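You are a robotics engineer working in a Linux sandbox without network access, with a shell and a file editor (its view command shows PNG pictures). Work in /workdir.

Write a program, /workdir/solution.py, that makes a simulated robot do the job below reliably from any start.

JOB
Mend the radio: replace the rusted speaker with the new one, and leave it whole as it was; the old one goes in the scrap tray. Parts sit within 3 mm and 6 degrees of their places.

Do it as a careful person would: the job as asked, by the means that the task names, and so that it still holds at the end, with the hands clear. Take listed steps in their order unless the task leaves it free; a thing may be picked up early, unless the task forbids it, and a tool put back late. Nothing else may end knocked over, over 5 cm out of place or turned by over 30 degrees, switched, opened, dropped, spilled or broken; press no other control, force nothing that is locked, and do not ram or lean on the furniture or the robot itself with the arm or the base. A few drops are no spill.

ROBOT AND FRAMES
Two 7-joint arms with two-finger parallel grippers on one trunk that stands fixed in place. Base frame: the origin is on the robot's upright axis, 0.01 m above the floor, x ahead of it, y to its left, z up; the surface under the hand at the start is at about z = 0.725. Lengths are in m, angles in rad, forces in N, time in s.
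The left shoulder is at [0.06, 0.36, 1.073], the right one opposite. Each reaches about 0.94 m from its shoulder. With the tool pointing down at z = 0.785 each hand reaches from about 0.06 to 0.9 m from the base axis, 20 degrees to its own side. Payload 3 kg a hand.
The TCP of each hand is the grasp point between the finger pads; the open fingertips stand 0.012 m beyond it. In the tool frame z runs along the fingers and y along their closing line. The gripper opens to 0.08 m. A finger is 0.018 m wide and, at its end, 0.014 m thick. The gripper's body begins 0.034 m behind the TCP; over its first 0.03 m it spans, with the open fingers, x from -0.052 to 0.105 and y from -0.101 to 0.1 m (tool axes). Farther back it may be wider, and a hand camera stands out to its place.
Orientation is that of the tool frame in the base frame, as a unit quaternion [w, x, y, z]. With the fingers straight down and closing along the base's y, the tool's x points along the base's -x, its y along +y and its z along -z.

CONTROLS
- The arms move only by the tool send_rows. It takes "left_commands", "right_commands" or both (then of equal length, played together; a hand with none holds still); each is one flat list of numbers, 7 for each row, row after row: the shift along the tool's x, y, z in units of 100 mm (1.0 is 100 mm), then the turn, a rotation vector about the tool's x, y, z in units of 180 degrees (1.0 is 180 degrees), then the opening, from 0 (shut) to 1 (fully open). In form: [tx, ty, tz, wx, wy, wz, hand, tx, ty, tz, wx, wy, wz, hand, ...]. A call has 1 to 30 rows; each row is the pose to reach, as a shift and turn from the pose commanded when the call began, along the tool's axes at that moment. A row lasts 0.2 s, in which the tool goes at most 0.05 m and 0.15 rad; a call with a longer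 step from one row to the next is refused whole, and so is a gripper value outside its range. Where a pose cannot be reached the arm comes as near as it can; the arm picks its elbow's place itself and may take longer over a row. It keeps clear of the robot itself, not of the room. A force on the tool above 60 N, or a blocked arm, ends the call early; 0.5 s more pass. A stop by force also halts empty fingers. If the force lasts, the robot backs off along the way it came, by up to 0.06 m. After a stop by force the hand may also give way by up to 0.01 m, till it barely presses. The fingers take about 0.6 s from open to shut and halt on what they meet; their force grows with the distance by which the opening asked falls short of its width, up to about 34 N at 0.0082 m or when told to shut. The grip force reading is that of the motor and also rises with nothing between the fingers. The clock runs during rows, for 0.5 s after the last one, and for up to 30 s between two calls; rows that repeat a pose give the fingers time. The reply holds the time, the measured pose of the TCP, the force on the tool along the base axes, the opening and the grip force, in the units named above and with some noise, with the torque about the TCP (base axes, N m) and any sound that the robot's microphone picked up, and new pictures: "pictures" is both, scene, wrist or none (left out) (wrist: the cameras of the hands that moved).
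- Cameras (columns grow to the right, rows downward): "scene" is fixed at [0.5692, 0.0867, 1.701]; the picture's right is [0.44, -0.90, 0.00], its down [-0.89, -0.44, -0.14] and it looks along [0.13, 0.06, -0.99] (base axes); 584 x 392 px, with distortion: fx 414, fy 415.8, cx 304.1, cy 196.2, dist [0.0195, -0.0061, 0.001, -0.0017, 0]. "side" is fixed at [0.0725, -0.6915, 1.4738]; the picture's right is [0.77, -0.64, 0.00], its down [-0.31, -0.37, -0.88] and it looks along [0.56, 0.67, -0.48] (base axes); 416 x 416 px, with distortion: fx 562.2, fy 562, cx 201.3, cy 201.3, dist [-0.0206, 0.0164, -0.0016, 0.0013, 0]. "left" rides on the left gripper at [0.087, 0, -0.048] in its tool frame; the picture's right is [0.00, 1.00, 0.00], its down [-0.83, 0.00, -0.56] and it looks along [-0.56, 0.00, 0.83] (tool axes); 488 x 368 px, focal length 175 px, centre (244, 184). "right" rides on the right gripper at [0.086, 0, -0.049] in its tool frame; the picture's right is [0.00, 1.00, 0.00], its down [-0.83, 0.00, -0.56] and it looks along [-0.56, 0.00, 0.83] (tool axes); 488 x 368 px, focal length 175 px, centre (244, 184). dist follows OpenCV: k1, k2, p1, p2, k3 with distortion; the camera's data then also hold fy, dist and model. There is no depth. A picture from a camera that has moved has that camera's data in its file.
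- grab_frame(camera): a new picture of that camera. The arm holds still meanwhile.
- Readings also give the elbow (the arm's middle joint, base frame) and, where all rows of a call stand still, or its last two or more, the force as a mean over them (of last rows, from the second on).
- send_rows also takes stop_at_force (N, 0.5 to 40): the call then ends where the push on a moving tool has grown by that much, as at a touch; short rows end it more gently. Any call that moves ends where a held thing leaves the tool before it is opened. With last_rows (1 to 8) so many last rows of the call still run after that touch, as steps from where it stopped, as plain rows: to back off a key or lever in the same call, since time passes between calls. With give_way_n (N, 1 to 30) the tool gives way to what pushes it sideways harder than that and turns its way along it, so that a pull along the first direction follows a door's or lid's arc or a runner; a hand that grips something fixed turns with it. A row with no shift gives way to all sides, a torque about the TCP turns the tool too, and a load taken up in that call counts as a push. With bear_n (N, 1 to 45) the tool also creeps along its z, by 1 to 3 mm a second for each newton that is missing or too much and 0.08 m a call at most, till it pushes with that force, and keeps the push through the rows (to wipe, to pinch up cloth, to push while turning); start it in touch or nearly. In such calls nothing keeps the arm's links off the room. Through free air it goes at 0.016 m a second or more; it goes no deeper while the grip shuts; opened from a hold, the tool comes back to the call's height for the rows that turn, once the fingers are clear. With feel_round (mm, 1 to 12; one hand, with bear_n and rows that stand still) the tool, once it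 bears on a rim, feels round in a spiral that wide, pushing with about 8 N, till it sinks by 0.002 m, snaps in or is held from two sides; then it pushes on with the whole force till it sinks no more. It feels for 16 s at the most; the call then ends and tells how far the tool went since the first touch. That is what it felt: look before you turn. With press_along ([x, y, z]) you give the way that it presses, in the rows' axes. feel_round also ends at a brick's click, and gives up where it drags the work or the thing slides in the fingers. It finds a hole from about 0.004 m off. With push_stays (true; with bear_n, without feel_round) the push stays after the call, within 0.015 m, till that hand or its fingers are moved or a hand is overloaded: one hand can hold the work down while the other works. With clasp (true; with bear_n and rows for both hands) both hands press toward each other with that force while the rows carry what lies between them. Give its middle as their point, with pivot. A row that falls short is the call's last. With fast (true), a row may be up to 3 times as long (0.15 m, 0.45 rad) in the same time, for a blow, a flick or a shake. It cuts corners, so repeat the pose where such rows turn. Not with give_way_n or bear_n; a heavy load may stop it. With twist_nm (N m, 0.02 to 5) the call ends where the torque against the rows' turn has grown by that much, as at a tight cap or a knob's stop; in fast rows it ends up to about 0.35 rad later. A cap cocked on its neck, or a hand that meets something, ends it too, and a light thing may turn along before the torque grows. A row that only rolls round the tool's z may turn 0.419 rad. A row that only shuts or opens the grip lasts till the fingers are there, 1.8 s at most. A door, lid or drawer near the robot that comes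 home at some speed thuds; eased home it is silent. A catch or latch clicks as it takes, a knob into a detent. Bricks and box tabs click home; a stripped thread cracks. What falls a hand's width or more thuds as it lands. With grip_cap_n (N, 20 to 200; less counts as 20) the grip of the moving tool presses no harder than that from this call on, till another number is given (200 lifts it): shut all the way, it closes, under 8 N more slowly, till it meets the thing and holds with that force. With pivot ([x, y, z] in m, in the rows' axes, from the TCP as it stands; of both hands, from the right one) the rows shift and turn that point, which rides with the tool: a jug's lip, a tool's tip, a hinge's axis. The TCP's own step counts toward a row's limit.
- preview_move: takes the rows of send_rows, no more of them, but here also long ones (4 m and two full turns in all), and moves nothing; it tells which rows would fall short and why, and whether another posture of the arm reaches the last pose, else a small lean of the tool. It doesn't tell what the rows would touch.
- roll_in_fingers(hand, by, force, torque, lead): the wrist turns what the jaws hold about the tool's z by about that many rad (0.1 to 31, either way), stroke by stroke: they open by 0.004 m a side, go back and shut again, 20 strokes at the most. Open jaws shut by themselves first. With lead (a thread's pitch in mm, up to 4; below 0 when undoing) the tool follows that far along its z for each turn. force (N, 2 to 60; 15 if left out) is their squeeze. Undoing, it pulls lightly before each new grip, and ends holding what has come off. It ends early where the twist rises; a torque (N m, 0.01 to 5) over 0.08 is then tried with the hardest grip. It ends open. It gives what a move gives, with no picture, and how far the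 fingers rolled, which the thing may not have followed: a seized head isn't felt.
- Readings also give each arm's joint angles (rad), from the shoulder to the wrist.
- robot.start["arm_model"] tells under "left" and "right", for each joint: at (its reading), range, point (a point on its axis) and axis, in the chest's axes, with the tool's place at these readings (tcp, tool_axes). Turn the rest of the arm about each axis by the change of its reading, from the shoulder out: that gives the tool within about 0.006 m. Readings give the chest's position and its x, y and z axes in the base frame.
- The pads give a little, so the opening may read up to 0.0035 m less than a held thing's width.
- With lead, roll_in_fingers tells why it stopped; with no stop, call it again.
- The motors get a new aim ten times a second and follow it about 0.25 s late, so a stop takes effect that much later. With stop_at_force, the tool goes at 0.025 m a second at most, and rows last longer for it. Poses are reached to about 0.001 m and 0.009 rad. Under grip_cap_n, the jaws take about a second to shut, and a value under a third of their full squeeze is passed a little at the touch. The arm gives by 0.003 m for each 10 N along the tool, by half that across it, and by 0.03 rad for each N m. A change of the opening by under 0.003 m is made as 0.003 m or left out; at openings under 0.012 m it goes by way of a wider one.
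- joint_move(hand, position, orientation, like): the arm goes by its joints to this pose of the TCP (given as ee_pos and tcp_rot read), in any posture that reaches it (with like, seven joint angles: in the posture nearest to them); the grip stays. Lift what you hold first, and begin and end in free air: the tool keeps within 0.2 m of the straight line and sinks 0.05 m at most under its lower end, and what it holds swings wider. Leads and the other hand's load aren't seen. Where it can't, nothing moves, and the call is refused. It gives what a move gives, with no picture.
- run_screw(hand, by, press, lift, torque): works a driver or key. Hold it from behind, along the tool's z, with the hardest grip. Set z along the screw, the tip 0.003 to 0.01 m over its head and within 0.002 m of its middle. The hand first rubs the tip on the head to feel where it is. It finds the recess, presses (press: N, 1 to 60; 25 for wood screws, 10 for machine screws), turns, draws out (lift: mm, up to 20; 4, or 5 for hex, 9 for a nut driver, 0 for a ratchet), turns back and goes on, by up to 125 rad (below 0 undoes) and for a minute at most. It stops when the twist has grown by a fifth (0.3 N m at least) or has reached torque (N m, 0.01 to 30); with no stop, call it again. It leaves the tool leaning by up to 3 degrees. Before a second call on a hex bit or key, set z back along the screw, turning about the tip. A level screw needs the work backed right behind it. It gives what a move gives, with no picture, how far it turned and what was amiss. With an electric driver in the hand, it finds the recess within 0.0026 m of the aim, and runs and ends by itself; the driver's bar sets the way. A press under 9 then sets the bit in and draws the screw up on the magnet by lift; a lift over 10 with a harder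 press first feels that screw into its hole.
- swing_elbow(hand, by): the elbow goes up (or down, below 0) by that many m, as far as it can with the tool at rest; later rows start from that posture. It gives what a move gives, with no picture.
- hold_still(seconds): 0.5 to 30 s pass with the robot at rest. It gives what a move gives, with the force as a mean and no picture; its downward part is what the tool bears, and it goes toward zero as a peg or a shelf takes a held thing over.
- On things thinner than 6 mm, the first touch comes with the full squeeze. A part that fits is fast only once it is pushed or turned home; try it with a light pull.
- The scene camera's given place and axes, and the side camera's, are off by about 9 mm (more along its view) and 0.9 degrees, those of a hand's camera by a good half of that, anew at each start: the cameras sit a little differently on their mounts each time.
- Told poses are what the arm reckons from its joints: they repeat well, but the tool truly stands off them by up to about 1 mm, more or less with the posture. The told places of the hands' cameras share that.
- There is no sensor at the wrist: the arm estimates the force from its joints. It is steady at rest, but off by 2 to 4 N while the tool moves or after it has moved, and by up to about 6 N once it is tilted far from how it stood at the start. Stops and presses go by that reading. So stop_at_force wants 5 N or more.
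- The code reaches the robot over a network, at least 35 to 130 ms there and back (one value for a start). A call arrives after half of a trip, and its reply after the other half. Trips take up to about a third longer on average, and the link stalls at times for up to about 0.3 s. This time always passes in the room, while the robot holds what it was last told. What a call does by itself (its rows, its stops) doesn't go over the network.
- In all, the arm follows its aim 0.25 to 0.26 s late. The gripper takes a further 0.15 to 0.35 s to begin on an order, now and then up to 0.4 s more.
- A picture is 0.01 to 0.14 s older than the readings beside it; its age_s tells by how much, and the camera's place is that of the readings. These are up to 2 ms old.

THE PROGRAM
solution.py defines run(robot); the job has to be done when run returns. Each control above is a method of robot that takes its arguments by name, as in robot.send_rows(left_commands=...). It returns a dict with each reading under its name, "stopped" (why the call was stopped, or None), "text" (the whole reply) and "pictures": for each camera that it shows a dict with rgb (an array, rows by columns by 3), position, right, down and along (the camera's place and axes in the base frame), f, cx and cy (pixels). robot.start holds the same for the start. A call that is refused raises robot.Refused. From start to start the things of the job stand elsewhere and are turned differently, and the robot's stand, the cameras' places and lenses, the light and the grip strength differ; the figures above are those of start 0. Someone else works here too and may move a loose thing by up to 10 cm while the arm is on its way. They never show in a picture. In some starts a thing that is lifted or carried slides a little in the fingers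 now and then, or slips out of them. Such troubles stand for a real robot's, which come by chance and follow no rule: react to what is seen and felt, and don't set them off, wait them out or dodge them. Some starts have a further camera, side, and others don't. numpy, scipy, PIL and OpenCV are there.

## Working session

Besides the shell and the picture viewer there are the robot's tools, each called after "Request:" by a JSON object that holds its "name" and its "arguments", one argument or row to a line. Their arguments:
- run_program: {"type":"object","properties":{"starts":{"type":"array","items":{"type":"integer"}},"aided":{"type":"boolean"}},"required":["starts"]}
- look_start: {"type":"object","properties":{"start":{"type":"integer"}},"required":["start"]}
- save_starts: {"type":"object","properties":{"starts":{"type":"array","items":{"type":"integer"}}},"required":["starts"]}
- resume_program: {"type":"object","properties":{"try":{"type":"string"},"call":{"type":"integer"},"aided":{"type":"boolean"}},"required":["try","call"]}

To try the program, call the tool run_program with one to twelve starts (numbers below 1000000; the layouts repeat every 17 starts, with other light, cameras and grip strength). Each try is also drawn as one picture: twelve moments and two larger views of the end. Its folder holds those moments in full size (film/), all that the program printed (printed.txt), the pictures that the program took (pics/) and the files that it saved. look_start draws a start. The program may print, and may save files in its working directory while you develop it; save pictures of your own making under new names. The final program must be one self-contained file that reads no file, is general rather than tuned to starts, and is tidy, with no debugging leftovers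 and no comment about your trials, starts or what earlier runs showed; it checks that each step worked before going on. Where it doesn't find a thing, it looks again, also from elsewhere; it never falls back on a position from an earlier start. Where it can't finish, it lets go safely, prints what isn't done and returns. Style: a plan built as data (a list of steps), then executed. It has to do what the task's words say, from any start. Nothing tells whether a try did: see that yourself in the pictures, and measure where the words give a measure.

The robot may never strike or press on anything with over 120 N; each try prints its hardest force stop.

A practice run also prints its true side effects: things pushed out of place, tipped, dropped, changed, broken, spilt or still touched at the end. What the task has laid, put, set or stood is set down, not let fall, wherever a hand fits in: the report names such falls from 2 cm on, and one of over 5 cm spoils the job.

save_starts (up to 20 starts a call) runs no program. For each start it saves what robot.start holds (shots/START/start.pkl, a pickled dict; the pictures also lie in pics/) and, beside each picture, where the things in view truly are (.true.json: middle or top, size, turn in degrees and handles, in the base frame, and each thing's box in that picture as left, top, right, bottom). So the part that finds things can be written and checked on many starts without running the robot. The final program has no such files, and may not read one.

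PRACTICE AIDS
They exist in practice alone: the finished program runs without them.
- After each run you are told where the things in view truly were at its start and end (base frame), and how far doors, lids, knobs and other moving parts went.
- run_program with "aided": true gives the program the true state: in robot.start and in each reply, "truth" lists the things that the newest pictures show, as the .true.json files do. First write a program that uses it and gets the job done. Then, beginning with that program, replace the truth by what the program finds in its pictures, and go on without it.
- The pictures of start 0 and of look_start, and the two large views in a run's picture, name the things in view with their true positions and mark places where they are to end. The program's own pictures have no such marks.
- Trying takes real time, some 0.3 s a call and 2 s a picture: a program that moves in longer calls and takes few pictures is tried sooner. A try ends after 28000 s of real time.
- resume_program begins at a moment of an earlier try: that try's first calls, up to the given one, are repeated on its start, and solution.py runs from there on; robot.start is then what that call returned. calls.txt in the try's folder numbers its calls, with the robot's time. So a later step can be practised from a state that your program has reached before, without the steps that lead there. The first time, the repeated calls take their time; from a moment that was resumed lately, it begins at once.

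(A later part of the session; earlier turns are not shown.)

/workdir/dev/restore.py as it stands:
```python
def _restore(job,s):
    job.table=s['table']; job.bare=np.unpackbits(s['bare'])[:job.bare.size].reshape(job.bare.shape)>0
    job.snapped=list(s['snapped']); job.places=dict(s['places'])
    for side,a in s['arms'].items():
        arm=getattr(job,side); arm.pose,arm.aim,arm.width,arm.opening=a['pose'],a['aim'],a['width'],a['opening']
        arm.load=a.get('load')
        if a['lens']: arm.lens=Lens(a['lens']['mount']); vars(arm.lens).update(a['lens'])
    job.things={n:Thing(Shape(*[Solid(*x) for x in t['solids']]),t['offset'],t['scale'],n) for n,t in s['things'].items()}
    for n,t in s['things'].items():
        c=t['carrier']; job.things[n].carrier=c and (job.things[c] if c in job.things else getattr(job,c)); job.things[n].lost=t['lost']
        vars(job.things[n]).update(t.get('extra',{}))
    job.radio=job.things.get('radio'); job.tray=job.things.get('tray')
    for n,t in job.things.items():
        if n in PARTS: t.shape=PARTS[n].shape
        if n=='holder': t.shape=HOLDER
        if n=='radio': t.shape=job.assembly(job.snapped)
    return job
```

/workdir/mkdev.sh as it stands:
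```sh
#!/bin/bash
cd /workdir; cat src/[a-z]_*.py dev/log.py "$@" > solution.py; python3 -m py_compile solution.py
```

```bash
cd /workdir && sed -n '420,720p' src/f_job.py
```

```text
        seat = self.seat(thing.name)
        x, y, z, *_ = steps_of(inv(seat) @ thing.pose)
        turn = 0 if thing.shape.round else wrap(yaw_of(thing.pose) - yaw_of(seat))
        lowest, highest = np.sort(carry(thing.frame, thing.shape.corner * (1, 1, 0))[:, 2])[[0, -1]]
        if highest - lowest < 2.5 and np.all(np.abs([x, y, z, turn]) < (2.2, 2.2, 3, 3)):
            thing.put(level(thing.pose, seat[2, 3]), None if thing is self.radio else self.radio)
        elif thing.pose[2, 2] > 0 and highest < self.table + 4:
            thing.put(level(thing.pose, self.table))
        else:
            return False
        return True

    def retrieve(self, thing, overviews=()):
        """Finds a lost thing and, unless it rests well, takes it as it lies and lays it on the table."""
        for _ in range(5):
            self.find(thing, overviews)
            way, overviews = None if self.rests_well(thing) else self.choose_pinch(thing), ()
            if self.rests_well(thing) or self.scrapped(thing) and not (way and thing.fallen):
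                thing.lost = False
                return
            if not way:
                self.make_room(thing)
                continue
            arm, pinch = way
            self.misses['pinch', thing.name] += 1
            thing.fallen = False
            self.stand_by(self.other(arm))
            self.travel(arm, pinch.tool @ at(z=-55), pinch.opening)
            self.close_on(arm, thing, pinch)
            self.lift(arm)
            if thing.name == 'old speaker':
                return
            thing.lost = True
            self.park(thing)
        raise Trouble(f'no hand can get at the {thing.name}')

    def gather(self):
        """Gets back whatever is lost, with empty hands."""
        for thing in self.things.values():
            if thing.lost:
                self.empty_hands()
                if thing is self.tray:
                    self.find_tray(self.lookouts(thing.pose[:2, 3]))
                else:
                    self.retrieve(thing)

    def take_stock(self):
        """Looks whether the radio and the parts on the table still lie where they were left."""
        self.empty_hands()
        self.clear_hands()
        for name in ('radio', *PARTS):
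            thing = self.things.get(name)
            if thing and not (thing.carrier or thing.lost or self.scrapped(thing)):
                with suppress(Trouble):
                    self.inspect(thing)

    def empty_hands(self):
        for arm in (self.left, self.right):
            if self.held_by(arm):
                self.park(self.held_by(arm))

    # -- the steps of the plan

    def survey(self):
        """Finds the radio, the tray, the new speaker and the free parts of the table."""
        self.stand_by(self.right)
        self.look(self.left)
        self.look(self.right)
        self.things = {}
        views = list(self.lookouts())
        self.measure_table()
        self.things['radio'] = self.radio = radio = self.find_radio(views)
        self.first_views = self.measure_radio([(-70, 62), (0, 60), (0, 88)])
        self.things['holder'] = Thing(HOLDER, radio.pose, radio.scale, 'holder')
        self.find_tray(views)
        for name, part in PARTS.items():
            self.things[name] = Thing(part.shape, self.home(name), radio.scale, name)
            self.things[name].carrier = radio
        self.things['new speaker'].put(at(z=self.table))
        self.retrieve(self.things['new speaker'], views)

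    def choose_places(self):
        """Keeps a place for the radio where both hands reach it, and one for the battery."""
        radio, battery, speaker = (self.things[name] for name in ('radio', 'battery', 'new speaker'))
        on_radio = [hold_for(self.right, radio, PARTS[name].snap.down) for name in ('clip', 'chassis')]
        on_radio.append(hold_for(self.left, radio, RADIO_GRIP))
        on_battery = self.parking_holds(battery, hold_for(self.right, battery, PARTS['battery'].snap.pull))
        spots = self.free_places(radio, on_radio, radio.pose[:2, 3], 45, 28, [speaker])
        for place, ignore in itertools.product(itertools.islice(spots, 0, 40, 4), ([], [speaker])):
            self.places = {'radio': place}
            beside = self.best_place(battery, on_battery, place[:2, 3], ignore)
            if beside is not None:
                self.places['battery'] = beside
                return
        raise Trouble('there is no room to work on the table')

    def make_handy(self, name):
        """Moves a loose part that is in the way, or that the left hand can't take plainly."""
        thing = self.things[name]
        if not thing.carrier:
            crowded = widen(self.obstacles(thing), 3)[self.cells(thing.points)].any()
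            kept, self.places = self.places, {}
            arm, grip = self.choose_grip(thing)
            try:
                if crowded or arm is self.right or grip.lean:
                    self.pick_up(thing)
            finally:
                self.places = kept
        if thing.carrier:
            self.park(thing)

    def radio_to_work_place(self):
        radio = self.radio
        if not radio.carrier and max(apart(radio.pose, self.places['radio'])) > 20:
            self.pick_up(radio)
        if radio.carrier:
            self.locate(radio, self.set_down(radio, self.places['radio'], laid(radio, hold_on(radio))))

    def measure_again(self):
        """Views of the radio from all sides give a better size for it and its parts."""
        radio, holder = self.radio, self.things['holder']
        self.measure_radio([(-90, 60), (0, 88), (0, 50), (70, 62)])
        for name in PARTS:
            thing = self.things[name]
            thing.scale, thing.sightings = radio.scale, []
            if thing.carrier:
                thing.offset = self.home(name)
        at_first = radio.moved_to(holder.pose)
        for view in self.first_views:
            self.track(at_first, view, 3)
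        holder.scale = radio.scale
        holder.put(at_first.pose)

    def take_out(self, name):
        thing = self.things[name]
        if name in self.snapped:
            self.pull_off(thing)
        elif thing.carrier is self.radio:
            self.pick_up(thing)
        self.make_handy(name)
        self.places.pop(name, None)

    def scrap(self, name):
        thing, arm = self.things[name], self.left
        if not self.scrapped(thing):
            if thing.carrier is not arm:
                self.fetch(thing)
            lie = laid(thing, hold_on(thing), most=0)
            floor = at(*self.tray.pose[:2, 3], self.table + TRAY_FLOOR, -yaw_of(lie @ inv(thing.offset)))
            self.travel(arm, raised(floor, TRAY_RIM + 10) @ lie @ inv(thing.offset))
            self.check_tray(self.look(arm))
            view = self.set_down(thing, floor, lie)
            self.check_tray(view)
            self.locate(thing, view)
        if not self.scrapped(thing):
            self.lose(thing, f'the {name} is not in the tray')

    def insert(self, thing):
        part, radio, arm = PARTS[thing.name], self.radio, self.left
        for tries in range(1, 7):
            self.fetch(thing)
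            height = max((62 - part.home[1]) * radio.scale, 20) + 6
            self.travel(arm, raised(self.seat(thing.name), height) @ inv(thing.offset))
            view = self.look(arm)
            self.track_held(arm, view)
            if self.locate(radio, view) and not thing.askew:
                if part.hugs and tries > 1:
                    self.things[part.base].sightings = []
                    self.track(self.things[part.base], view, 2)
                if self.lower_into(thing, self.seat(thing.name), part.entry * radio.scale):
                    return self.let_go(arm, self.seat(thing.name), radio)
                thing.askew = tries % 2 == 0
        if part.base:
            self.things[part.base].lost = True
        raise Trouble(f'the {thing.name} does not go in')

    def put_in(self, name):
        thing, part = self.things[name], PARTS[name]
        if part.base:
            self.put_in(part.base)
        if thing.carrier is not self.radio or thing.fallen:
            self.insert(thing)
            if not (self.inspect(thing) or self.inspect(thing)):
                raise Trouble('the radio keeps moving')
        if part.snap and name not in self.snapped:
            self.press_home(thing)
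            if name not in self.snapped:
                self.pick_up(thing)
                raise Trouble(f'the {name} does not snap in')
        if part.snap:
            thing.offset = self.home(name)

    def radio_to_holder(self):
        radio, arm, place = self.radio, self.left, self.things['holder'].pose
        for tries in range(1, 7):
            if not radio.carrier and max(apart(radio.pose, place)) < 3:
                return
            self.fetch(radio)
            self.travel(arm, raised(place, 14 + HEADROOM) @ inv(radio.offset))
            self.track_held(arm, self.look(arm))
            if radio.askew:
                continue
            if self.lower_into(radio, place @ at(y=1), 14 * radio.scale + 1, pitch=-4):
                self.let_go(arm, place)
                self.inspect(radio)
            radio.askew = tries % 2 == 0
        raise Trouble('the radio does not go into its holder')

    def clear_hands(self):
        for arm in (self.right, self.left):
            self.stand_by(arm)

    def release(self, arm):
        """Lowers whatever is between the shut fingers until it rests, and leaves it there."""
        if arm.opening == 0 and arm.width > 1:
            arm.open_to(0)
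        if arm.opening == 0 and arm.width > 1:
            arm.rise(self.table - arm.aim[2, 3], step=5, touch=7)
            arm.open_to(arm.width + 8)

    def let_go_of_all(self):
        for arm in (self.left, self.right):
            self.release(arm)

    def recover(self):
        """After trouble: notes what has left the fingers, and gets the hands without a load clear."""
        free = [arm for arm in (self.left, self.right) if not (arm.load and self.held_by(arm))]
        for name, thing in self.things.items():
            if name in self.snapped:
                free += [thing.carrier] * (isinstance(thing.carrier, Arm) and thing.carrier not in free)
                thing.put(self.radio.pose @ self.home(name), self.radio)
                thing.lost = thing.fallen = False
            elif thing.carrier in free:
                thing.put(thing.pose)
                thing.lost = thing.fallen = True
                self.radio.touch()
        for arm in free:
            self.release(arm)
        for arm in free:
            if arm.aim[2, 3] < self.table + 120:
                arm.rise(min(self.table + 120 - arm.aim[2, 3], 80), step=10)


STACK = ['clip', 'battery', 'chassis', 'can', 'board', 'ring']
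PLAN = [
    (Job.survey,),
    (Job.choose_places,),
    (Job.make_handy, 'new speaker'),
    (Job.radio_to_work_place,),
    (Job.measure_again,),
    *[(Job.take_out, name) for name in STACK],
    (Job.scrap, 'old speaker'),
    (Job.put_in, 'new speaker'),
    *[(Job.put_in, name) for name in reversed(STACK)],
    (Job.radio_to_holder,),
    (Job.clear_hands,),
]


def describe(step):
    return ' '.join([step[0].__name__.replace('_', ' '), *step[1:]])


def attempt(job, step, tries=10):
    """Does a step, mending what goes wrong on the way; tells whether that worked."""
    for count in range(tries):
        try:
            if count:
                job.recover()
                if count % 3 == 0:
                    job.take_stock()
                job.gather()
            step[0](job, *step[1:])
            return True
        except (Trouble, job.robot.Refused) as trouble:
            print(f'{describe(step)}: {trouble}')
    return False


def give_up(job):
    for action in (job.recover, job.empty_hands, job.recover, job.let_go_of_all, job.clear_hands):
        with suppress(Trouble, job.robot.Refused):
            action()


def run(robot):
    job = Job(robot)
    for index, step in enumerate(PLAN):
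        if not attempt(job, step):
            give_up(job)
            print('Not done: ' + ', '.join(map(describe, PLAN[index:])))
            return
    print('The radio is mended.')
```

```bash
cd /workdir && cat src/e_bench.py
```

```text
# ---------------------------------------------------------------- the bench as seen

HEADROOM = 12  # what is carried stays this far above what it passes over


def widen(heights, cells):
    return cv2.dilate(heights, np.ones((2 * cells + 1,) * 2))


class Bench:
    """What lies where, and the ways of finding that out."""

    CELL = 4
    AREA = np.stack(np.meshgrid(np.arange(300, 1100, CELL), np.arange(-600, 1000, CELL),
                                indexing='ij'), -1)

    def __init__(self, robot):
        self.robot = robot
        self.left, self.right = Arm(robot, 'left', self.note), Arm(robot, 'right', self.note)
        self.table = TABLE_HEIGHT
        self.bare = np.zeros(self.AREA.shape[:2], bool)
        self.things = {}
        self.places = {}  # kept free for these things
        self.random = np.random.default_rng(0)
        self.snapped = SNAP_FITS
        self.radio = self.tray = None

    # -- the model

    def home(self, name):
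        """The pose of a part in the radio's frame."""
        return at(0, *np.multiply(PARTS[name].home, self.radio.scale))

    def seat(self, name):
        """Where a thing belongs; a part that fits over another is shifted with that."""
        if name == 'radio':
            return self.things['holder'].pose
        part, shift = PARTS[name], (0, 0)
        if part.hugs and self.things[part.base].carrier is self.radio:
            shift = np.clip((self.things[part.base].offset - self.home(part.base))[:2, 3], -1.3, 1.3)
        return self.radio.pose @ at(*shift) @ self.home(name)

    def assembly(self, names):
        """The shape of the housing with these parts in it."""
        solids = list(HOUSING.solids)
        for name in names:
            shift = [0, *PARTS[name].home]
            solids += [solid._replace(low=solid.low + shift, high=solid.high + shift)
                       for solid in PARTS[name].shape.solids]
        return Shape(*solids)

    def count_snaps(self, change):
        self.snapped = SNAP_FITS[:max(len(self.snapped) + change, 0)]
        self.radio.shape = self.assembly(self.snapped)

    def note(self, reply):
        """Takes in the readings and the sounds: a snap fit snaps as it shuts and pops as it opens."""
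        self.left.read(reply)
        self.right.read(reply)
        for sound in re.findall('snap|pop', ''.join(re.findall('heard.*', reply['text']))):
            self.count_snaps(1 if sound == 'snap' else -1)

    def whole(self, thing):
        """A thing as it looks with the loose parts that lie in it."""
        if thing is not self.radio or 'chassis' in self.snapped:
            return thing
        names = [name for name in PARTS if self.things[name].carrier is thing]
        return Thing(self.assembly(names), thing.pose, thing.scale, thing.name)

    def others(self, *left_out):
        return [thing for thing in self.things.values()
                if thing not in left_out and thing.name not in self.snapped]

    def standing(self, *left_out):
        """The things on the table, without those left out and whatever rides on them or an arm."""
        away = [*left_out, self.held_by(self.left), self.held_by(self.right)]
        return [thing for thing in self.others(*away) if not (thing.carrier and thing.carrier in away)]

    def other(self, arm):
        return self.right if arm is self.left else self.left

    def held_by(self, arm):
        return next((thing for thing in self.things.values() if thing.carrier is arm), None)

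    def lose(self, thing, why):
        """Gives up on where a loose thing was thought to be."""
        thing.lost = True
        raise Trouble(why)

    def cells(self, points):
        index = np.round((points[..., :2] - self.AREA[0, 0]) / self.CELL).astype(int)
        return tuple(np.moveaxis(np.clip(index, 0, np.array(self.bare.shape) - 1), -1, 0))

    def plane(self, height=0):
        return np.dstack([self.AREA, np.full(self.bare.shape, self.table + height)])

    def relief(self, things):
        """A map of how high these things stand above the table."""
        heights = np.zeros(self.bare.shape, np.float32)
        blocks = [carry(thing.frame, corners_of(solid)) for thing in things
                  for solid in thing.shape.solids]
        for corners in sorted(blocks, key=lambda corners: corners[:, 2].max()):
            hull = cv2.convexHull(np.int32(np.transpose(self.cells(corners)[::-1])))
            cv2.fillConvexPoly(heights, hull, corners[:, 2].max() - self.table)
        return heights

    def blobs(self, mask, smallest):
        """The connected areas of a map that cover so many square millimetres, largest first."""
        _, labels, stats, _ = cv2.connectedComponentsWithStats(np.uint8(mask))
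        areas = stats[:, cv2.CC_STAT_AREA] * self.CELL ** 2
        return [self.AREA[labels == k] for k in np.argsort(-areas) if k and areas[k] >= smallest]

    def table_top(self):
        hull = cv2.convexHull(np.int32(np.transpose(self.cells(self.blobs(self.bare, 0)[0])[::-1])))
        return cv2.fillConvexPoly(np.zeros(self.bare.shape, np.uint8), hull, 1)

    def room(self, free):
        """A map of how far it is to the nearest place that isn't free."""
        return self.CELL * cv2.distanceTransform(np.uint8(free), cv2.DIST_L2, 5)

    def obstacles(self, *left_out):
        """A map of heights that also counts the places kept free, and takes unknown things as steep."""
        kept = [self.things[name].moved_to(pose) for name, pose in self.places.items()
                if self.things[name] not in left_out]
        known = widen(self.relief(self.standing()), 3) > 0
        unknown = ~self.bare & ~known & (self.table_top().cumsum(0) > 2)
        guess = 1.5 * self.room(unknown) + 10 * unknown
        return np.maximum(self.relief(self.standing(*left_out) + kept), np.float32(guess))

    # -- getting about

    def clearing(self, tools, points, heights):
        """For each tool pose: the height at which these points on the tool pass over a map of heights."""
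        swept = carry(tools, points)
        lack = widen(heights, 4)[self.cells(swept)] + self.table + HEADROOM - swept[..., 2]
        return tools[..., 2, 3] + lack.max(-1)

    def low_way(self, arm, straight):
        """The way for a load: bent round high things and the table's edge, and close over the rest."""
        held = self.held_by(arm)
        load = carry(inv(arm.pose), held.points)
        bulges = lattice((150, 30), (150, 30), None, None, None, None)[:, None] - np.eye(4)
        ways = straight + np.sin(np.linspace(0, np.pi, len(straight)))[:, None, None] * bulges
        points, obstacles = np.concatenate([hand_points(arm.width), load]), self.obstacles(held)
        least = np.array([self.clearing(way, points, obstacles) for way in ways])
        least[:, [0, -1]] = np.maximum(least[:, [0, -1]], straight[[0, -1], 2, 3])
        strides = norm(np.gradient(ways[..., :2, 3], axis=1), axis=2)
        gone = strides.cumsum(1)
        ways[..., 2, 3] = (least[:, None] - np.abs(gone[:, None] - gone[..., None])).max(2)
        brink = np.clip(50 - self.room(self.table_top()), 0, 40)[self.cells(carry(ways, load))].max(2)
        risk = ways[..., 2, 3] - self.table - 15 + 3 * brink + 50 * np.maximum(10 - arm.spare_reach(ways), 0)
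        return ways[(strides * risk).sum(1).argmin()]

    def travel(self, arm, goal, opening=None):
        """Takes a hand to a pose, over whatever stands between."""
        if abs(arm.joints[0]) > 1.9:
            self.stand_by(arm)
        if abs(yaw_of(goal) - yaw_of(arm.aim)) > 170:
            self.travel(arm, arm.within_reach(at(*arm.aim[:2, 3], self.table + 110) @ pointing_down()))
        distance, angle = apart(arm.aim, goal)
        shares = np.linspace(0, 1, int(max(distance / 18, angle / 7)) + 2)
        straight = np.array([between(arm.aim, goal, share) for share in shares])
        if self.held_by(arm):
            arm.move(*self.low_way(arm, straight), goal, step=30, rest=1)
        else:
            points = hand_points(max(arm.width, opening or 0))
            cruise = self.clearing(straight, points, self.relief(self.standing())).max() + 10
            up, over = (raised(pose, max(cruise - pose[2, 3], 0)) for pose in (arm.aim, goal))
            arm.move(up, over, goal, opening=opening, rest=1)
        if apart(arm.pose, goal)[0] > 4:
            arm.aim = arm.pose
            arm.move(goal, rest=1)

    def stand_by(self, arm):
        goal = at(620, 480 * arm.sign, self.table + 220) @ pointing_down(-45 * arm.sign)
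        if apart(arm.aim, goal)[0] > 20:
            arm.move(raised(arm.aim, max(0, self.table + 140 - arm.aim[2, 3])), goal)
            with suppress(self.robot.Refused):
                arm.unwind()

    def look(self, arm):
        picture = self.robot.grab_frame(camera=arm.side)['pictures'][arm.side]
        if not arm.lens:
            self.measure_lens(arm, picture)
        view = View(picture, arm.lens)
        other = self.other(arm)
        view.hands = arm.hand(view.tool) + other.hand(other.pose)
        view.width = arm.width
        self.bare |= view.colour_at('table', self.plane()) == 1
        return view

    def look_at(self, arm, target, distance, yaw=0, elevation=88):
        """A picture from that far off the target, looking toward yaw and down by the elevation.

        Where the arm doesn't reach that far, it looks less steeply.
        """
        for down in range(elevation, 49, -2):
            tool = pointing_down(yaw, CAMERA_ELEVATION - down)
            eye = target - (at(yaw=yaw) @ motion([0, 0, 0, 0, down, 0]))[:3, 0] * distance
            goal = at(*eye - tool[:3, :3] @ CAMERA_PLACE) @ tool
            if arm.spare_reach(goal) > 25:
                break
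        self.stand_by(self.other(arm))
        self.travel(arm, arm.within_reach(goal), None if self.held_by(arm) else 80)
        return self.look(arm)

    # -- calibration

    def measure_lens(self, arm, picture):
        """Finds from the fingers in its picture how a camera sits, and what it shows as white."""
        lens = Lens(inv(arm.pose) @ told_pose(picture))
        view, edges = View(picture, lens), finger_outline(arm.width)
        frames = lattice((15, 1), (15, 1), (27, 1.5), None, None, None) @ inv(lens.mount)
        frame = frames[in_batches(lambda some: view.edge_score(some, edges), frames).argmax()]
        steps, (share,) = fit([(view, edges)], lambda steps: [motion(steps) @ frame],
                              (3, 3, 3, 0, 0.5, 0.5))
        if share < 0.6:
            raise Trouble(f'the {arm.side} fingers do not show in their camera')
        lens.error = inv(motion(steps) @ frame @ lens.mount)
        spots = [(9, side * (arm.width / 2 + y), z) for side in (1, -1) for y, z in FINGER_WHITE]
        columns, rows = np.round(view.project(carry(view.tool, np.array(spots)))).astype(int).T
        lens.white = np.median(picture['rgb'][rows, columns], 0)
        arm.lens = lens

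    def measure_table(self):
        """Finds the table's height by touching a bare place of it."""
        arm = self.left
        merit = np.minimum(self.room(self.bare), 80) - 0.1 * norm(self.AREA - LOOKOUTS.mean(0) + (80, 0), axis=2)
        x, y = self.AREA.reshape(-1, 2)[merit.argmax()]
        above = at(x, y, self.table + 45) @ pointing_down()
        arm.move(raised(above, 150), raised(above, 50), opening=0)
        if arm.move(above, step=5, touch=9) or not arm.rise(-60, step=4, touch=7):
            raise Trouble('the table is not where it seemed')
        self.table = arm.pose[2, 3] - fingertip_depth(0)
        arm.rise(150)

    def measure_radio(self, directions):
        """Fits the radio's pose and size, and the left camera's seat, to views from all round."""
        radio, lens, views = self.radio, self.left.lens, []
        for yaw, elevation in directions:
            middle = (radio.pose @ at(0, 10, 40))[:3, 3]
            view = self.look_at(self.left, middle, 150, yaw_of(radio.pose) + yaw, elevation)
            views.append(view)
        poses = radio.pose @ lattice((9, 1), (9, 1), None, None, None, (3, 1.5))
        trials = [Thing(radio.shape, radio.pose, radio.scale * k) for k in (0.94, 0.97, 1, 1.03, 1.06)]
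        merit = [sum(scores(view, trial, view.hands, poses) for view in views) for trial in trials]
        size, place = np.unravel_index(np.argmax(merit), np.shape(merit))
        radio.scale = trials[size].scale
        radio.put(poses[place])

        def to_cameras(steps):
            error = lens.error @ motion(steps[:6])
            frame = radio.pose @ motion(steps[6:12]) @ np.diag([radio.scale + steps[12]] * 3 + [1])
            return ([inv(view.told @ error) @ frame for view in views]
                    + [inv(lens.mount @ error)] * len(views))

        for _ in range(2):
            holder = self.things.get('holder') or Thing(HOLDER, radio.pose, radio.scale)
            radio.sightings = [(view, outline(radio, view.eye, [holder, *view.hands])) for view in views]
            fingers = [(view, finger_outline(view.width)) for view in views]
            steps, shares = fit(radio.sightings + fingers, to_cameras,
                                (2, 2, 2, 0.7, 0.7, 0.7, 3, 3, 0, 0, 0, 2, 0.03))
            lens.error = lens.error @ motion(steps[:6])
            radio.put(radio.pose @ motion(steps[6:12]))
            radio.scale += steps[12]
        if np.mean(shares[:len(views)]) < 0.45:
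            raise Trouble('the radio does not look as it should')
        return views

    # -- finding things

    def spot(self, thing, view, poses):
        """The best match of a thing in a picture among widely spread poses, or None."""
        others = [other for other in self.others(thing) if other.carrier is not thing] + view.hands
        thing, found = self.whole(thing), []
        above = thing.moved_to(np.eye(4))
        spots = patches(above, np.array([0, 0, 1e4]))
        merit = in_batches(lambda some: view.colour_score(inv(view.camera) @ some @ above.frame, spots), poses)
        near = lattice((8, 1.6), (8, 1.6), None, None, None, None if thing.shape.round else (8, 2))
        while len(found) < 6 and merit.max(initial=0) > 0.35:
            pose = poses[merit.argmax()]
            found.append(match(view, thing.moved_to(pose), others, pose, near, (3, 3, 1, 0, 0, 3)))
            alike = (norm(poses[:, :3, 3] - pose[:3, 3], axis=1) < 20) & (poses[:, :3, 1] @ pose[:3, 1] > 0.9)
            merit[alike] = 0
        return max((one for one in found if quality(one) > 1.38), key=quality, default=None)

    def likely_poses(self, view, colour, height, yaws, floor=0):
        """Upright poses wherever that colour shows at that height over the table."""
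        shows = view.colour_at(colour, self.plane(height)) * self.table_top() == 1
        shows &= norm(self.AREA - view.eye[:2], axis=2) < 1.3 * (view.eye[2] - self.table)
        steps = [(x, y, self.table + floor, 0, 0, yaw)
                 for x, y in self.AREA[::2, ::2][shows[::2, ::2]] for yaw in yaws]
        return motion(steps) if steps else np.zeros((0, 4, 4))

    def find_radio(self, views):
        """Looks closely wherever the clip's orange shows beside the holder's blue."""
        merit = 1
        for colour, height in (('blue', 8), ('orange', 62)):
            shows = sum(view.colour_at(colour, self.plane(height)) == 1 for view in views)
            merit = merit * cv2.GaussianBlur(np.float32(shows), (0, 0), 10)
        for yaw in (0, -40, 0):
            x, y = self.AREA.reshape(-1, 2)[merit.argmax()]
            view = self.look_at(self.left, np.array([x, y, self.table + 40]), 210, yaw, 68)
            poses = self.likely_poses(view, 'orange', 62, range(0, 360, 10), HOLDER_FLOOR) @ at(y=-35)
            trials = [Thing(self.assembly(self.snapped), np.eye(4), size, 'radio') for size in np.arange(0.86, 1.15, 0.04)]
            found = [(one, trial) for trial in trials for one in [self.spot(trial, view, poses)] if one]
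            if found:
                one, trial = max(found, key=lambda pair: quality(pair[0]))
                return trial.moved_to(level(one.pose, self.table + HOLDER_FLOOR))
            if yaw:
                merit[norm(self.AREA - (x, y), axis=2) < 100] = 0
        raise Trouble('the radio is not to be seen')

    def find_tray(self, views):
        """Notes where the tray is, by the first picture that shows it whole."""
        for view in views:
            red = np.uint8(view.colour_at('red', self.plane(TRAY_RIM)) == 1)
            for blob in self.blobs(cv2.morphologyEx(red, cv2.MORPH_CLOSE, np.ones((3, 3))), 4000):
                (x, y), sides, yaw = cv2.minAreaRect(np.float32(blob))
                if min(sides) > 65 and max(sides) < 150:
                    shape = tray_shape(*np.divide(sides, 2) + 2)
                    self.things['tray'] = self.tray = Thing(shape, at(x, y, self.table, yaw), name='tray')
                    return
        raise Trouble('the scrap tray is not to be seen')

    def lookouts(self, near=None):
        """Views from above: first of a place, then of the table round it."""
        places = LOOKOUTS if near is None else [near, *sorted(LOOKOUTS, key=lambda place: norm(place - near))]
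        for x, y in places:
            yield self.look_at(self.left, np.array([x, y, self.table]), 260, elevation=74)

    def check_tray(self, view):
        spots = patches(self.tray, view.eye, self.others(self.tray) + view.hands)
        if view.colour_score(inv(view.camera) @ self.tray.frame, spots) < 0.6:
            self.lose(self.tray, 'the scrap tray is not where it was')

    def search_places(self, thing, overviews):
        """Where to look for a thing: where it was last, then what stands out in views from above."""
        if not overviews:
            yield (thing.pose @ thing.middle)[:3, 3]
        yield from Search(self, thing, overviews or list(self.lookouts())).places(LOOKOUTS.mean(0), 600)

    def find(self, thing, overviews=()):
        """Finds how a thing lies, wherever and whichever way up, from three sides."""
        for place in self.search_places(thing, overviews):
            for _ in range(2):
                place = np.array([*place[:2], self.table + 20])
                views = [self.look_at(self.left, place, 180, yaw, elevation)
                         for yaw, elevation in ((-55, 62), (0, 86), (55, 62))]
                if not (self.radio.lost or self.radio.carrier) and norm(self.radio.pose[:3, 3] - place) < 160:
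                    self.track(self.radio, views[1])
                pose = Search(self, thing, views).best_lie(place)
                if pose is None or all(mistaken(view, thing.moved_to(pose), self.others(thing) + view.hands)
                                       for view in views):
                    break
                before, place = place, (pose @ thing.middle)[:3, 3]
                if norm((place - before)[:2]) < 60:
                    turned = thing.shape.symmetric and pose[:3, 1] @ thing.pose[:3, 1] < 0
                    thing.put(pose @ at(yaw=180 * turned))
                    return thing.touch()
        raise Trouble(f'the {thing.name} is not to be seen')

    def track(self, thing, view, leeway=12):
        """Updates the pose of a resting thing from a picture; tells whether it was there."""
        others = self.others(thing) + view.hands
        turn = None if thing.shape.round else (leeway / 2, 1.5)
        spread = (3, 3, 0.15, 0, 0, 0 if thing.shape.round else 3)
        found = match(view, thing, others, thing.pose,
                      lattice((leeway, 1.5), (leeway, 1.5), None, None, None, turn), spread, 3)
        if quality(found) < 1.6 and not thing.carrier:
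            poses = thing.pose @ lattice((112, 8), (112, 8), None, None, None, turn and (30, 10))
            free = self.relief(self.standing(thing))[self.cells(poses[:, :3, 3])] == 0
            moved = self.spot(thing, view, poses[free])
            if moved and quality(moved) > quality(found) + 0.1:
                found, thing.sightings = moved, []
        if thing.sightings:
            unmoved = refine(view, thing, others, thing.pose, spread, thing.sightings)
            if believable(unmoved) and unmoved.edges > found.edges - 0.2:
                found = unmoved
            else:
                thing.sightings = []
        if not believable(found) or mistaken(view, thing.moved_to(found.pose), others):
            return False
        found = refine(view, thing.moved_to(found.pose), others, found.pose, spread, thing.sightings)
        thing.sightings = [found.sighting, *thing.sightings[:2]]
        thing.put(raised(found.pose, thing.pose[2, 3] - found.pose[2, 3]), thing.carrier)
        return True

    def track_held(self, arm, view):
        """Updates how a thing lies in the fingers from a picture, and notes whether it slid."""
        thing = self.held_by(arm)
        seen, others = thing.moved_to(view.tool @ thing.offset), self.standing() + view.hands
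        found = refine(view, seen, others, view.tool, (0.4, 0.4, 0.2, 0.1, 0.15, 0.4))
        slid = match(view, seen, others, view.tool,
                     lattice((12, 1.2), None, (12, 1.2), None, (20, 2), None), (1, 0.3, 1, 0.2, 2, 0.5))
        if slid.edges > found.edges + 0.15 and max(apart(slid.pose, seen.pose)) > 1.5:
            found, thing.askew = slid, True
        thing.offset = inv(view.tool) @ found.pose
```

```bash
cd /workdir && cat lg.sh mv.sh mkres.sh; cat dev/log.py | head -150; ./lg.sh 54 227 'STEP|TROUBLE|HANDOVER|DRAG|slipped|short' 200 | tail -40
```

```text
#!/bin/bash
# lg.sh run start pattern
grep -E "$3" /workdir/runs/$(printf %03d $1)_start$2/log.txt | sed 's/single \[[^]]*\] //; s/used \[[^]]*\] //; s/aim \[[^]]*\] //; s/  */ /g; s/ t0.0)/)/g; s/ tilt 0$//' | cut -c1-${4:-180}
#!/bin/bash
awk -v a=$3 -v b=$4 '$1>=a && $1<=b' /workdir/runs/$(printf %03d $1)_start$2/moves.txt | sed 's/None False/-/'
#!/bin/bash
# mkres.sh RUNDIR CALL 'first step' NSTEPS [extra.py]
cd /workdir
python3 - "$@" <<'PY' > tmp/res.py
import sys,base64,zlib
d,c,first,n=sys.argv[1:5]
b=base64.b64encode(zlib.compress(open('runs/%s/s%03d.pkl'%(d,int(c)),'rb').read())).decode()
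print(open('dev/restore.py').read())
print('''
def _run(robot):
    import base64,zlib
    job=_restore(Job(robot),_pk.loads(zlib.decompress(base64.b64decode(%r))))
    k=[describe(s) for s in PLAN].index(%r)
    for step in PLAN[k:k+%s]:
        if not attempt(job,step): return print('FAILED',describe(step))
    print('done')
'''%(b,first,n))
PY
./mkdev.sh tmp/res.py "${@:5}"

# ================= development instrumentation =================
import pickle as _pk, time as _tm, traceback as _tb, builtins as _bi, sys as _sys, resource as _rs
Arm.push=property(lambda a:a.force[2])
np.set_printoptions(precision=2,suppress=True,linewidth=200)
_S=dict(job=None,n=0,calls=0,truth={},t=0,depth=0,short=[])
_LOG=open('log.txt','w')
def _p(*a): _bi.print('%4d %s'%(_S['calls'],' '*_S['depth']),*a,file=_LOG,flush=True)
def print(*a): _p('!!',*a); _bi.print('[%d]'%_S['calls'],*[str(x)[:150] for x in a])
def _f(p): s=steps_of(p); return '(%.1f %.1f %.1f y%.1f t%.1f)'%(*s[:3],yaw_of(p),min(tilt_of(p),180-tilt_of(p)))
_TN={'radio':'radio housing','clip':'belt clip','battery':'flat battery pack','chassis':'radio chassis','can':'shield can','board':'circuit board','ring':'retainer','old speaker':'d speaker','new speaker':'new speaker','tray':'scrap tray'}
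def _true(thing,pose=None):
    t=[v for k,v in _S['truth'].items() if k.endswith(_TN.get(thing.name,'?'))]
    if not t: return ''
    t=t[0]; pose=thing.pose if pose is None else pose; sh=HOUSING if thing.name=='radio' else thing.shape
    c=carry(pose,((sh.low+sh.high)/2*thing.scale)[None])[0]
    return 'TRUE d%s yaw%+.1f tilt %s'%((c-np.array(t['centre'])*1000).round(1),0 if sh.round else wrap(yaw_of(pose)-t.get('yaw',0)-90,180),t.get('tilt'))
class _Robot:
    def __init__(s,r): s.r=r; s.start=r.start; s.Refused=r.Refused
    def __getattr__(s,k):
        def f(**kw):
            rep=getattr(s.r,k)(**kw); _S['calls']+=1
            if k=='grab_frame':
                _S['pic']=rep['pictures'][kw['camera']]; tr=rep.get('truth') or []
                _S['truth']={t['name']:t for t in (tr.get('things') if isinstance(tr,dict) else tr) if 'centre' in t}
            else:
                _S['t']=rep.get('time',_S['t'])
                ex=[l for l in rep['text'].split('\n') if not l.startswith(('time','left_','right_','chest','left joints','right joints','stops so far')) and 'as much as was asked;' not in l]
                if ex: _p('   text:',ex)
            return rep
        return f
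def _wrap(cls,name,after=None,before=None):
    f=getattr(cls,name)
    def g(self,*a,**k):
        ctx=before(self,*a,**k) if before else None
        _S['depth']+=1
        try: r=f(self,*a,**k)
        finally: _S['depth']-=1
        if after: after(self,r,ctx,*a,**k)
        return r
    g.__name__=name; setattr(cls,name,g)
def _state(job):
    key=lambda c:None if c is None else getattr(c,'side',None) or c.name
    return dict(table=job.table,bare=np.packbits(job.bare),snapped=list(job.snapped),places=dict(job.places),
      things={n:dict(solids=[tuple(s) for s in t.shape.solids],offset=t.offset,pose=t.pose,scale=t.scale,carrier=key(t.carrier),lost=t.lost,extra=dict(askew=t.askew,fallen=t.fallen)) for n,t in job.things.items()},
      arms={a.side:dict(pose=a.pose,aim=a.aim,width=a.width,opening=a.opening,load=a.load,lens=a.lens and dict(vars(a.lens))) for a in (job.left,job.right)})
def _look(job,view,ctx,arm):
    _S['n']+=1; view.n=_S['n']; pic={k:v for k,v in _S['pic'].items()}
    pic['rgb']=cv2.imencode('.png',pic['rgb'])[1]
    _pk.dump(dict(pic=pic,side=arm.side,truth=_S['truth'],state=_state(job),call=_S['calls']),open('v%03d.pkl'%view.n,'wb'))
_wrap(Bench,'look',_look)
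_refine=refine
def refine(*a,**k):
    r=_refine(*a,**k); _S.setdefault('m',[]).append(r); return r
def _q(): m=_S.pop('m',[]); return ' '.join('e%.2f c%.2f'%(r.edges,r.colours) for r in m[-2:])
def _b(job,thing,*a,**k): _S['m']=[]; return thing.pose
def _single(p0):
    m=_S.get('m'); return steps_of(inv(p0)@m[0].pose)[[0,1,2,5]] if m else ''
_wrap(Bench,'track',lambda job,r,p0,thing,view,*a,**k:_p('track v%d'%view.n,thing.name,r,_f(thing.pose),'single',_single(p0),'joint',steps_of(inv(p0)@thing.pose)[[0,1,5]],_q(),_true(thing)),_b)
def _bh(job,arm,view): _S['m']=[]; _S['v']=view.n; return job.held_by(arm).offset
_wrap(Bench,'track_held',lambda job,r,o,arm,view:_p('held v%d'%view.n,job.held_by(arm).name,'wide',steps_of(inv(view.tool)@_S['m'][1].pose@inv(o))[[0,2,4]],'SLID' if job.held_by(arm).askew else '','used',steps_of(job.held_by(arm).offset@inv(o)),_q(),_true(job.held_by(arm))),_bh)
_wrap(Bench,'find',lambda job,r,c,thing,*a:_p('found',thing.name,_f(thing.pose),_true(thing)),_b)
_wrap(Search,'polish',lambda s,r,c,*a:_S['lies'].append(r))
def _lie(s,r,c,near):
    L=sorted(_S['lies'],key=lambda l:-l.credit)
    if not L: return _p('lie v%d'%_S['n'],s.thing.name,'no places')
    b=L[0]; alt=next((o for o in L if o.pose[:3,2]@b.pose[:3,2]<0.9 or norm(o.pose[:3,3]-b.pose[:3,3])>6),Lie(0,0,0,np.eye(4)))
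    _p('lie v%d'%_S['n'],s.thing.name,r is not None,'c%.2f e%.2f g%.2f tilt %.0f'%(*b[:3],tilt_of(b.pose)),'at',(inv(s.bench.radio.pose)@b.pose@s.thing.middle)[:3,3].round(),'alt c%.2f t%.0f'%(alt[0],tilt_of(alt.pose)),_true(s.thing,b.pose))
_wrap(Search,'best_lie',_lie,lambda *a:_S.update(lies=[]))
_wrap(Job,'rests_well',lambda job,r,c,thing:_p('rests',thing.name,r,bool(thing.carrier)))
_wrap(Job,'close_on',lambda job,r,c,arm,thing,p:_p('pinched w%.1f'%arm.width,steps_of(inv(p.tool)@arm.pose)[:3]),lambda job,arm,thing,p:_p('PINCH',arm.side,thing.name,'cost %.0f'%p.cost,_f(p.tool),'w%.1f o%.1f d%.1f'%p[2:]))
_wrap(Arm,'unwind',lambda arm,r,c:c!=list(arm.joints) and print('UNWIND',arm.side,c[:3],arm.joints[:3]),lambda arm:list(arm.joints))
_wrap(Job,'drag_free',before=lambda job,thing:print('DRAG',thing.name))
_wrap(Job,'hand_over',before=lambda job,thing:print('HANDOVER',thing.name))
_wrap(Job,'set_down',before=lambda job,thing,place,lie:tilt_of(lie)>1 and _p('LAID tilt %.0f'%tilt_of(lie),_f(place@lie@inv(thing.offset))))
_wrap(Bench,'check_tray',before=lambda job,view:_p('tray score %.2f'%view.colour_score(inv(view.camera)@job.tray.frame,patches(job.tray,view.eye,job.others(job.tray)+view.hands))))
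_wrap(Bench,'find_radio',lambda job,r,c,views:_p('find_radio v%d'%_S['n'],_f(r.pose),r.scale,'best %.2f'%max(m.edges+m.colours for m in _S['m']),_true(r)))
_wrap(Job,'choose_places',lambda job,r,c:_p('PLACES',*[k+_f(p) for k,p in job.places.items()]))
_wrap(Bench,'find_tray',lambda job,r,c,views:_p('find_tray',_f(job.tray.pose),job.tray.shape.high,_true(job.tray)))
_wrap(Bench,'measure_lens',lambda job,r,c,arm,pic:_p('lens',arm.side,steps_of(arm.lens.error),arm.lens.white))
_wrap(Bench,'measure_radio',lambda job,r,c,*a:_p('radio',_f(job.radio.pose),'s %.4f'%job.radio.scale,'lens',steps_of(job.left.lens.error),_true(job.radio)))
_wrap(Arm,'settle',lambda arm,r,c,goal,*a,**k:_p('settle',arm.side,_S['calls']-c,steps_of(inv(arm.pose)@goal),'aim',steps_of(inv(arm.pose)@arm.aim),'spare %.0f'%arm.spare_reach(goal)),lambda *a,**k:_S['calls'])
_wrap(Job,'grasp',lambda job,r,c,arm,thing,grip,*a,**k:_p('grasp',thing.name,arm.side,tuple(grip),'dw %.1f'%(arm.width-grip.width*thing.scale),'off',steps_of(inv(arm.pose)@tool_for(thing,grip))[:3]))
_wrap(Job,'let_go',before=lambda job,arm,pose,*a,**k:_p('let_go',job.held_by(arm).name,_f(pose),'held at',steps_of(inv(pose)@job.held_by(arm).pose),'push %.1f'%arm.push))
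_wrap(Job,'lower_into',lambda job,r,c,thing,place,*a,**k:(_p if r else print)('lower_into',thing.name,r,'touch at',steps_of(inv(place)@_S['touch']@thing.offset)))
_MV=open('moves.txt','w')
def _sent(arm,r,c,poses,touch):
    o=arm.note.__self__.other(arm)
    _S.update(touch=arm.pose) if touch else _S.update(least=min(_S.get('least',0),arm.push))
    _bi.print(_S['calls'],arm.side,next(n for n in (_sys._getframe(k).f_code.co_name for k in range(5,9)) if n not in ('move','<genexpr>')),len(poses),touch,r,'aim',_f(arm.aim),'pose',_f(arm.pose),'F %.0f %.0f %.1f w %.1f'%(*arm.force,arm.width),*(['| %s F %.0f %.0f %.0f'%(_f(o.pose),*o.force)] if norm(o.force)>9 else []),'j %.1f %.1f %.1f'%tuple(arm.joints[:3]),file=_MV,flush=True)
_wrap(Arm,'send',_sent)
_wrap(Job,'still_there',lambda job,r,c,thing,view:(_p if r else print)('still v%d'%view.n,thing.name,r,_q(),_true(thing)),_b)
_wrap(Job,'touch_down',lambda job,r,c,arm,goal,*a,**k:_p('touch_down',arm.side,'dz %.1f'%(arm.pose[2,3]-goal[2,3]+1)))
_wrap(Job,'bear_down',lambda job,r,c,arm,f:f==54 and _p('bear_down',arm.side,'%.1f'%arm.push,job.snapped))
_wrap(Bench,'measure_table',lambda job,r,c:_p('TABLE %.1f'%job.table,_f(job.left.pose),[t['foot_top_z'][0] for k,t in _S['truth'].items() if k=='new speaker']))
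_wrap(Job,'pull_off',lambda job,r,c,thing:_p('POP',thing.name,'%.1f'%_S['least']),lambda *a:_S.update(least=0))
PLAN=[(getattr(Job,s[0].__name__),*s[1:]) for s in PLAN]
_attempt=attempt
def attempt(job,step,*a,**k):
    _pk.dump(_state(job),open('s%03d.pkl'%_S['calls'],'wb'))
    return _attempt(job,step,*a,**k)
_run=run
def run(robot):
    _S['t0']=_tm.time()
    try: _run(_Robot(robot))
    except Exception: _p(_tb.format_exc()); _bi.print(_tb.format_exc()[-700:])
    _bi.print('calls',_S['calls'],'pics',_S['n'],'sim %.0f real %.0f'%(_S['t'],_tm.time()-_S['t0']))
 0 == STEP survey t=0 real 0 cpu 0 rss 87 87
 31 == STEP choose places t=49 real 38 cpu 8 rss 296 296
 31 == STEP make handy new speaker t=49 real 39 cpu 9 rss 338 297
 45 == STEP radio to work place t=76 real 54 cpu 9 rss 338 297
 60 == STEP measure again t=102 real 77 cpu 10 rss 355 312
 68 == STEP take out clip t=113 real 85 cpu 12 rss 355 312
 95 == STEP take out battery t=164 real 128 cpu 13 rss 355 312
 126 == STEP take out chassis t=218 real 172 cpu 14 rss 355 312
 158 == STEP take out can t=280 real 224 cpu 15 rss 355 312
 174 == STEP take out board t=304 real 241 cpu 15 rss 355 312
 183 !! take out board: the load slipped in the left hand
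 190 !! DRAG board
 200 !! DRAG board
 210 !! DRAG board
 225 !! HANDOVER board
 242 !! take out board: the load slipped in the right hand
 256 text: ['right hand out of reach, approached as far as the arm can: row 29 (row 29: joint 7 at its end (1 is at the shoulder); short by 0.004 m and 0.035 rad)']
 256 !! take out board: the right hand fell short of its aim
 257 text: ['right hand out of reach, approached as far as the arm can: row 2 (row 2: joint 7 at its end (1 is at the shoulder); short by 0.013 m and 0.087 rad)']
 257 !! take out board: the right hand fell short of its aim
 258 text: ['right hand out of reach, approached as far as the arm can: row 2 (row 2: joint 7 at its end (1 is at the shoulder); short by 0.013 m and 0.087 rad)']
 258 !! take out board: the right hand fell short of its aim
 259 text: ['right hand out of reach, approached as far as the arm can: row 2 (row 2: joint 7 at its end (1 is at the shoulder); short by 0.013 m and 0.087 rad)']
 259 !! take out board: the right hand fell short of its aim
 260 text: ['right hand out of reach, approached as far as the arm can: row 2 (row 2: joint 7 at its end (1 is at the shoulder); short by 0.013 m and 0.087 rad)']
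 260 !! take out board: the right hand fell short of its aim
 261 text: ['right hand out of reach, approached as far as the arm can: row 2 (row 2: joint 7 at its end (1 is at the shoulder); short by 0.013 m and 0.087 rad)']
 261 !! take out board: the right hand fell short of its aim
 262 text: ['right hand out of reach, approached as far as the arm can: row 2 (row 2: joint 7 at its end (1 is at the shoulder); short by 0.013 m and 0.087 rad)']
 262 !! take out board: the right hand fell short of its aim
 263 text: ['right hand out of reach, approached as far as the arm can: row 2 (row 2: joint 7 at its end (1 is at the shoulder); short by 0.013 m and 0.087 rad)']
 263 !! take out board: the right hand fell short of its aim
 264 text: ['right hand out of reach, approached as far as the arm can: row 2 (row 2: joint 7 at its end (1 is at the shoulder); short by 0.013 m and 0.087 rad)']
```

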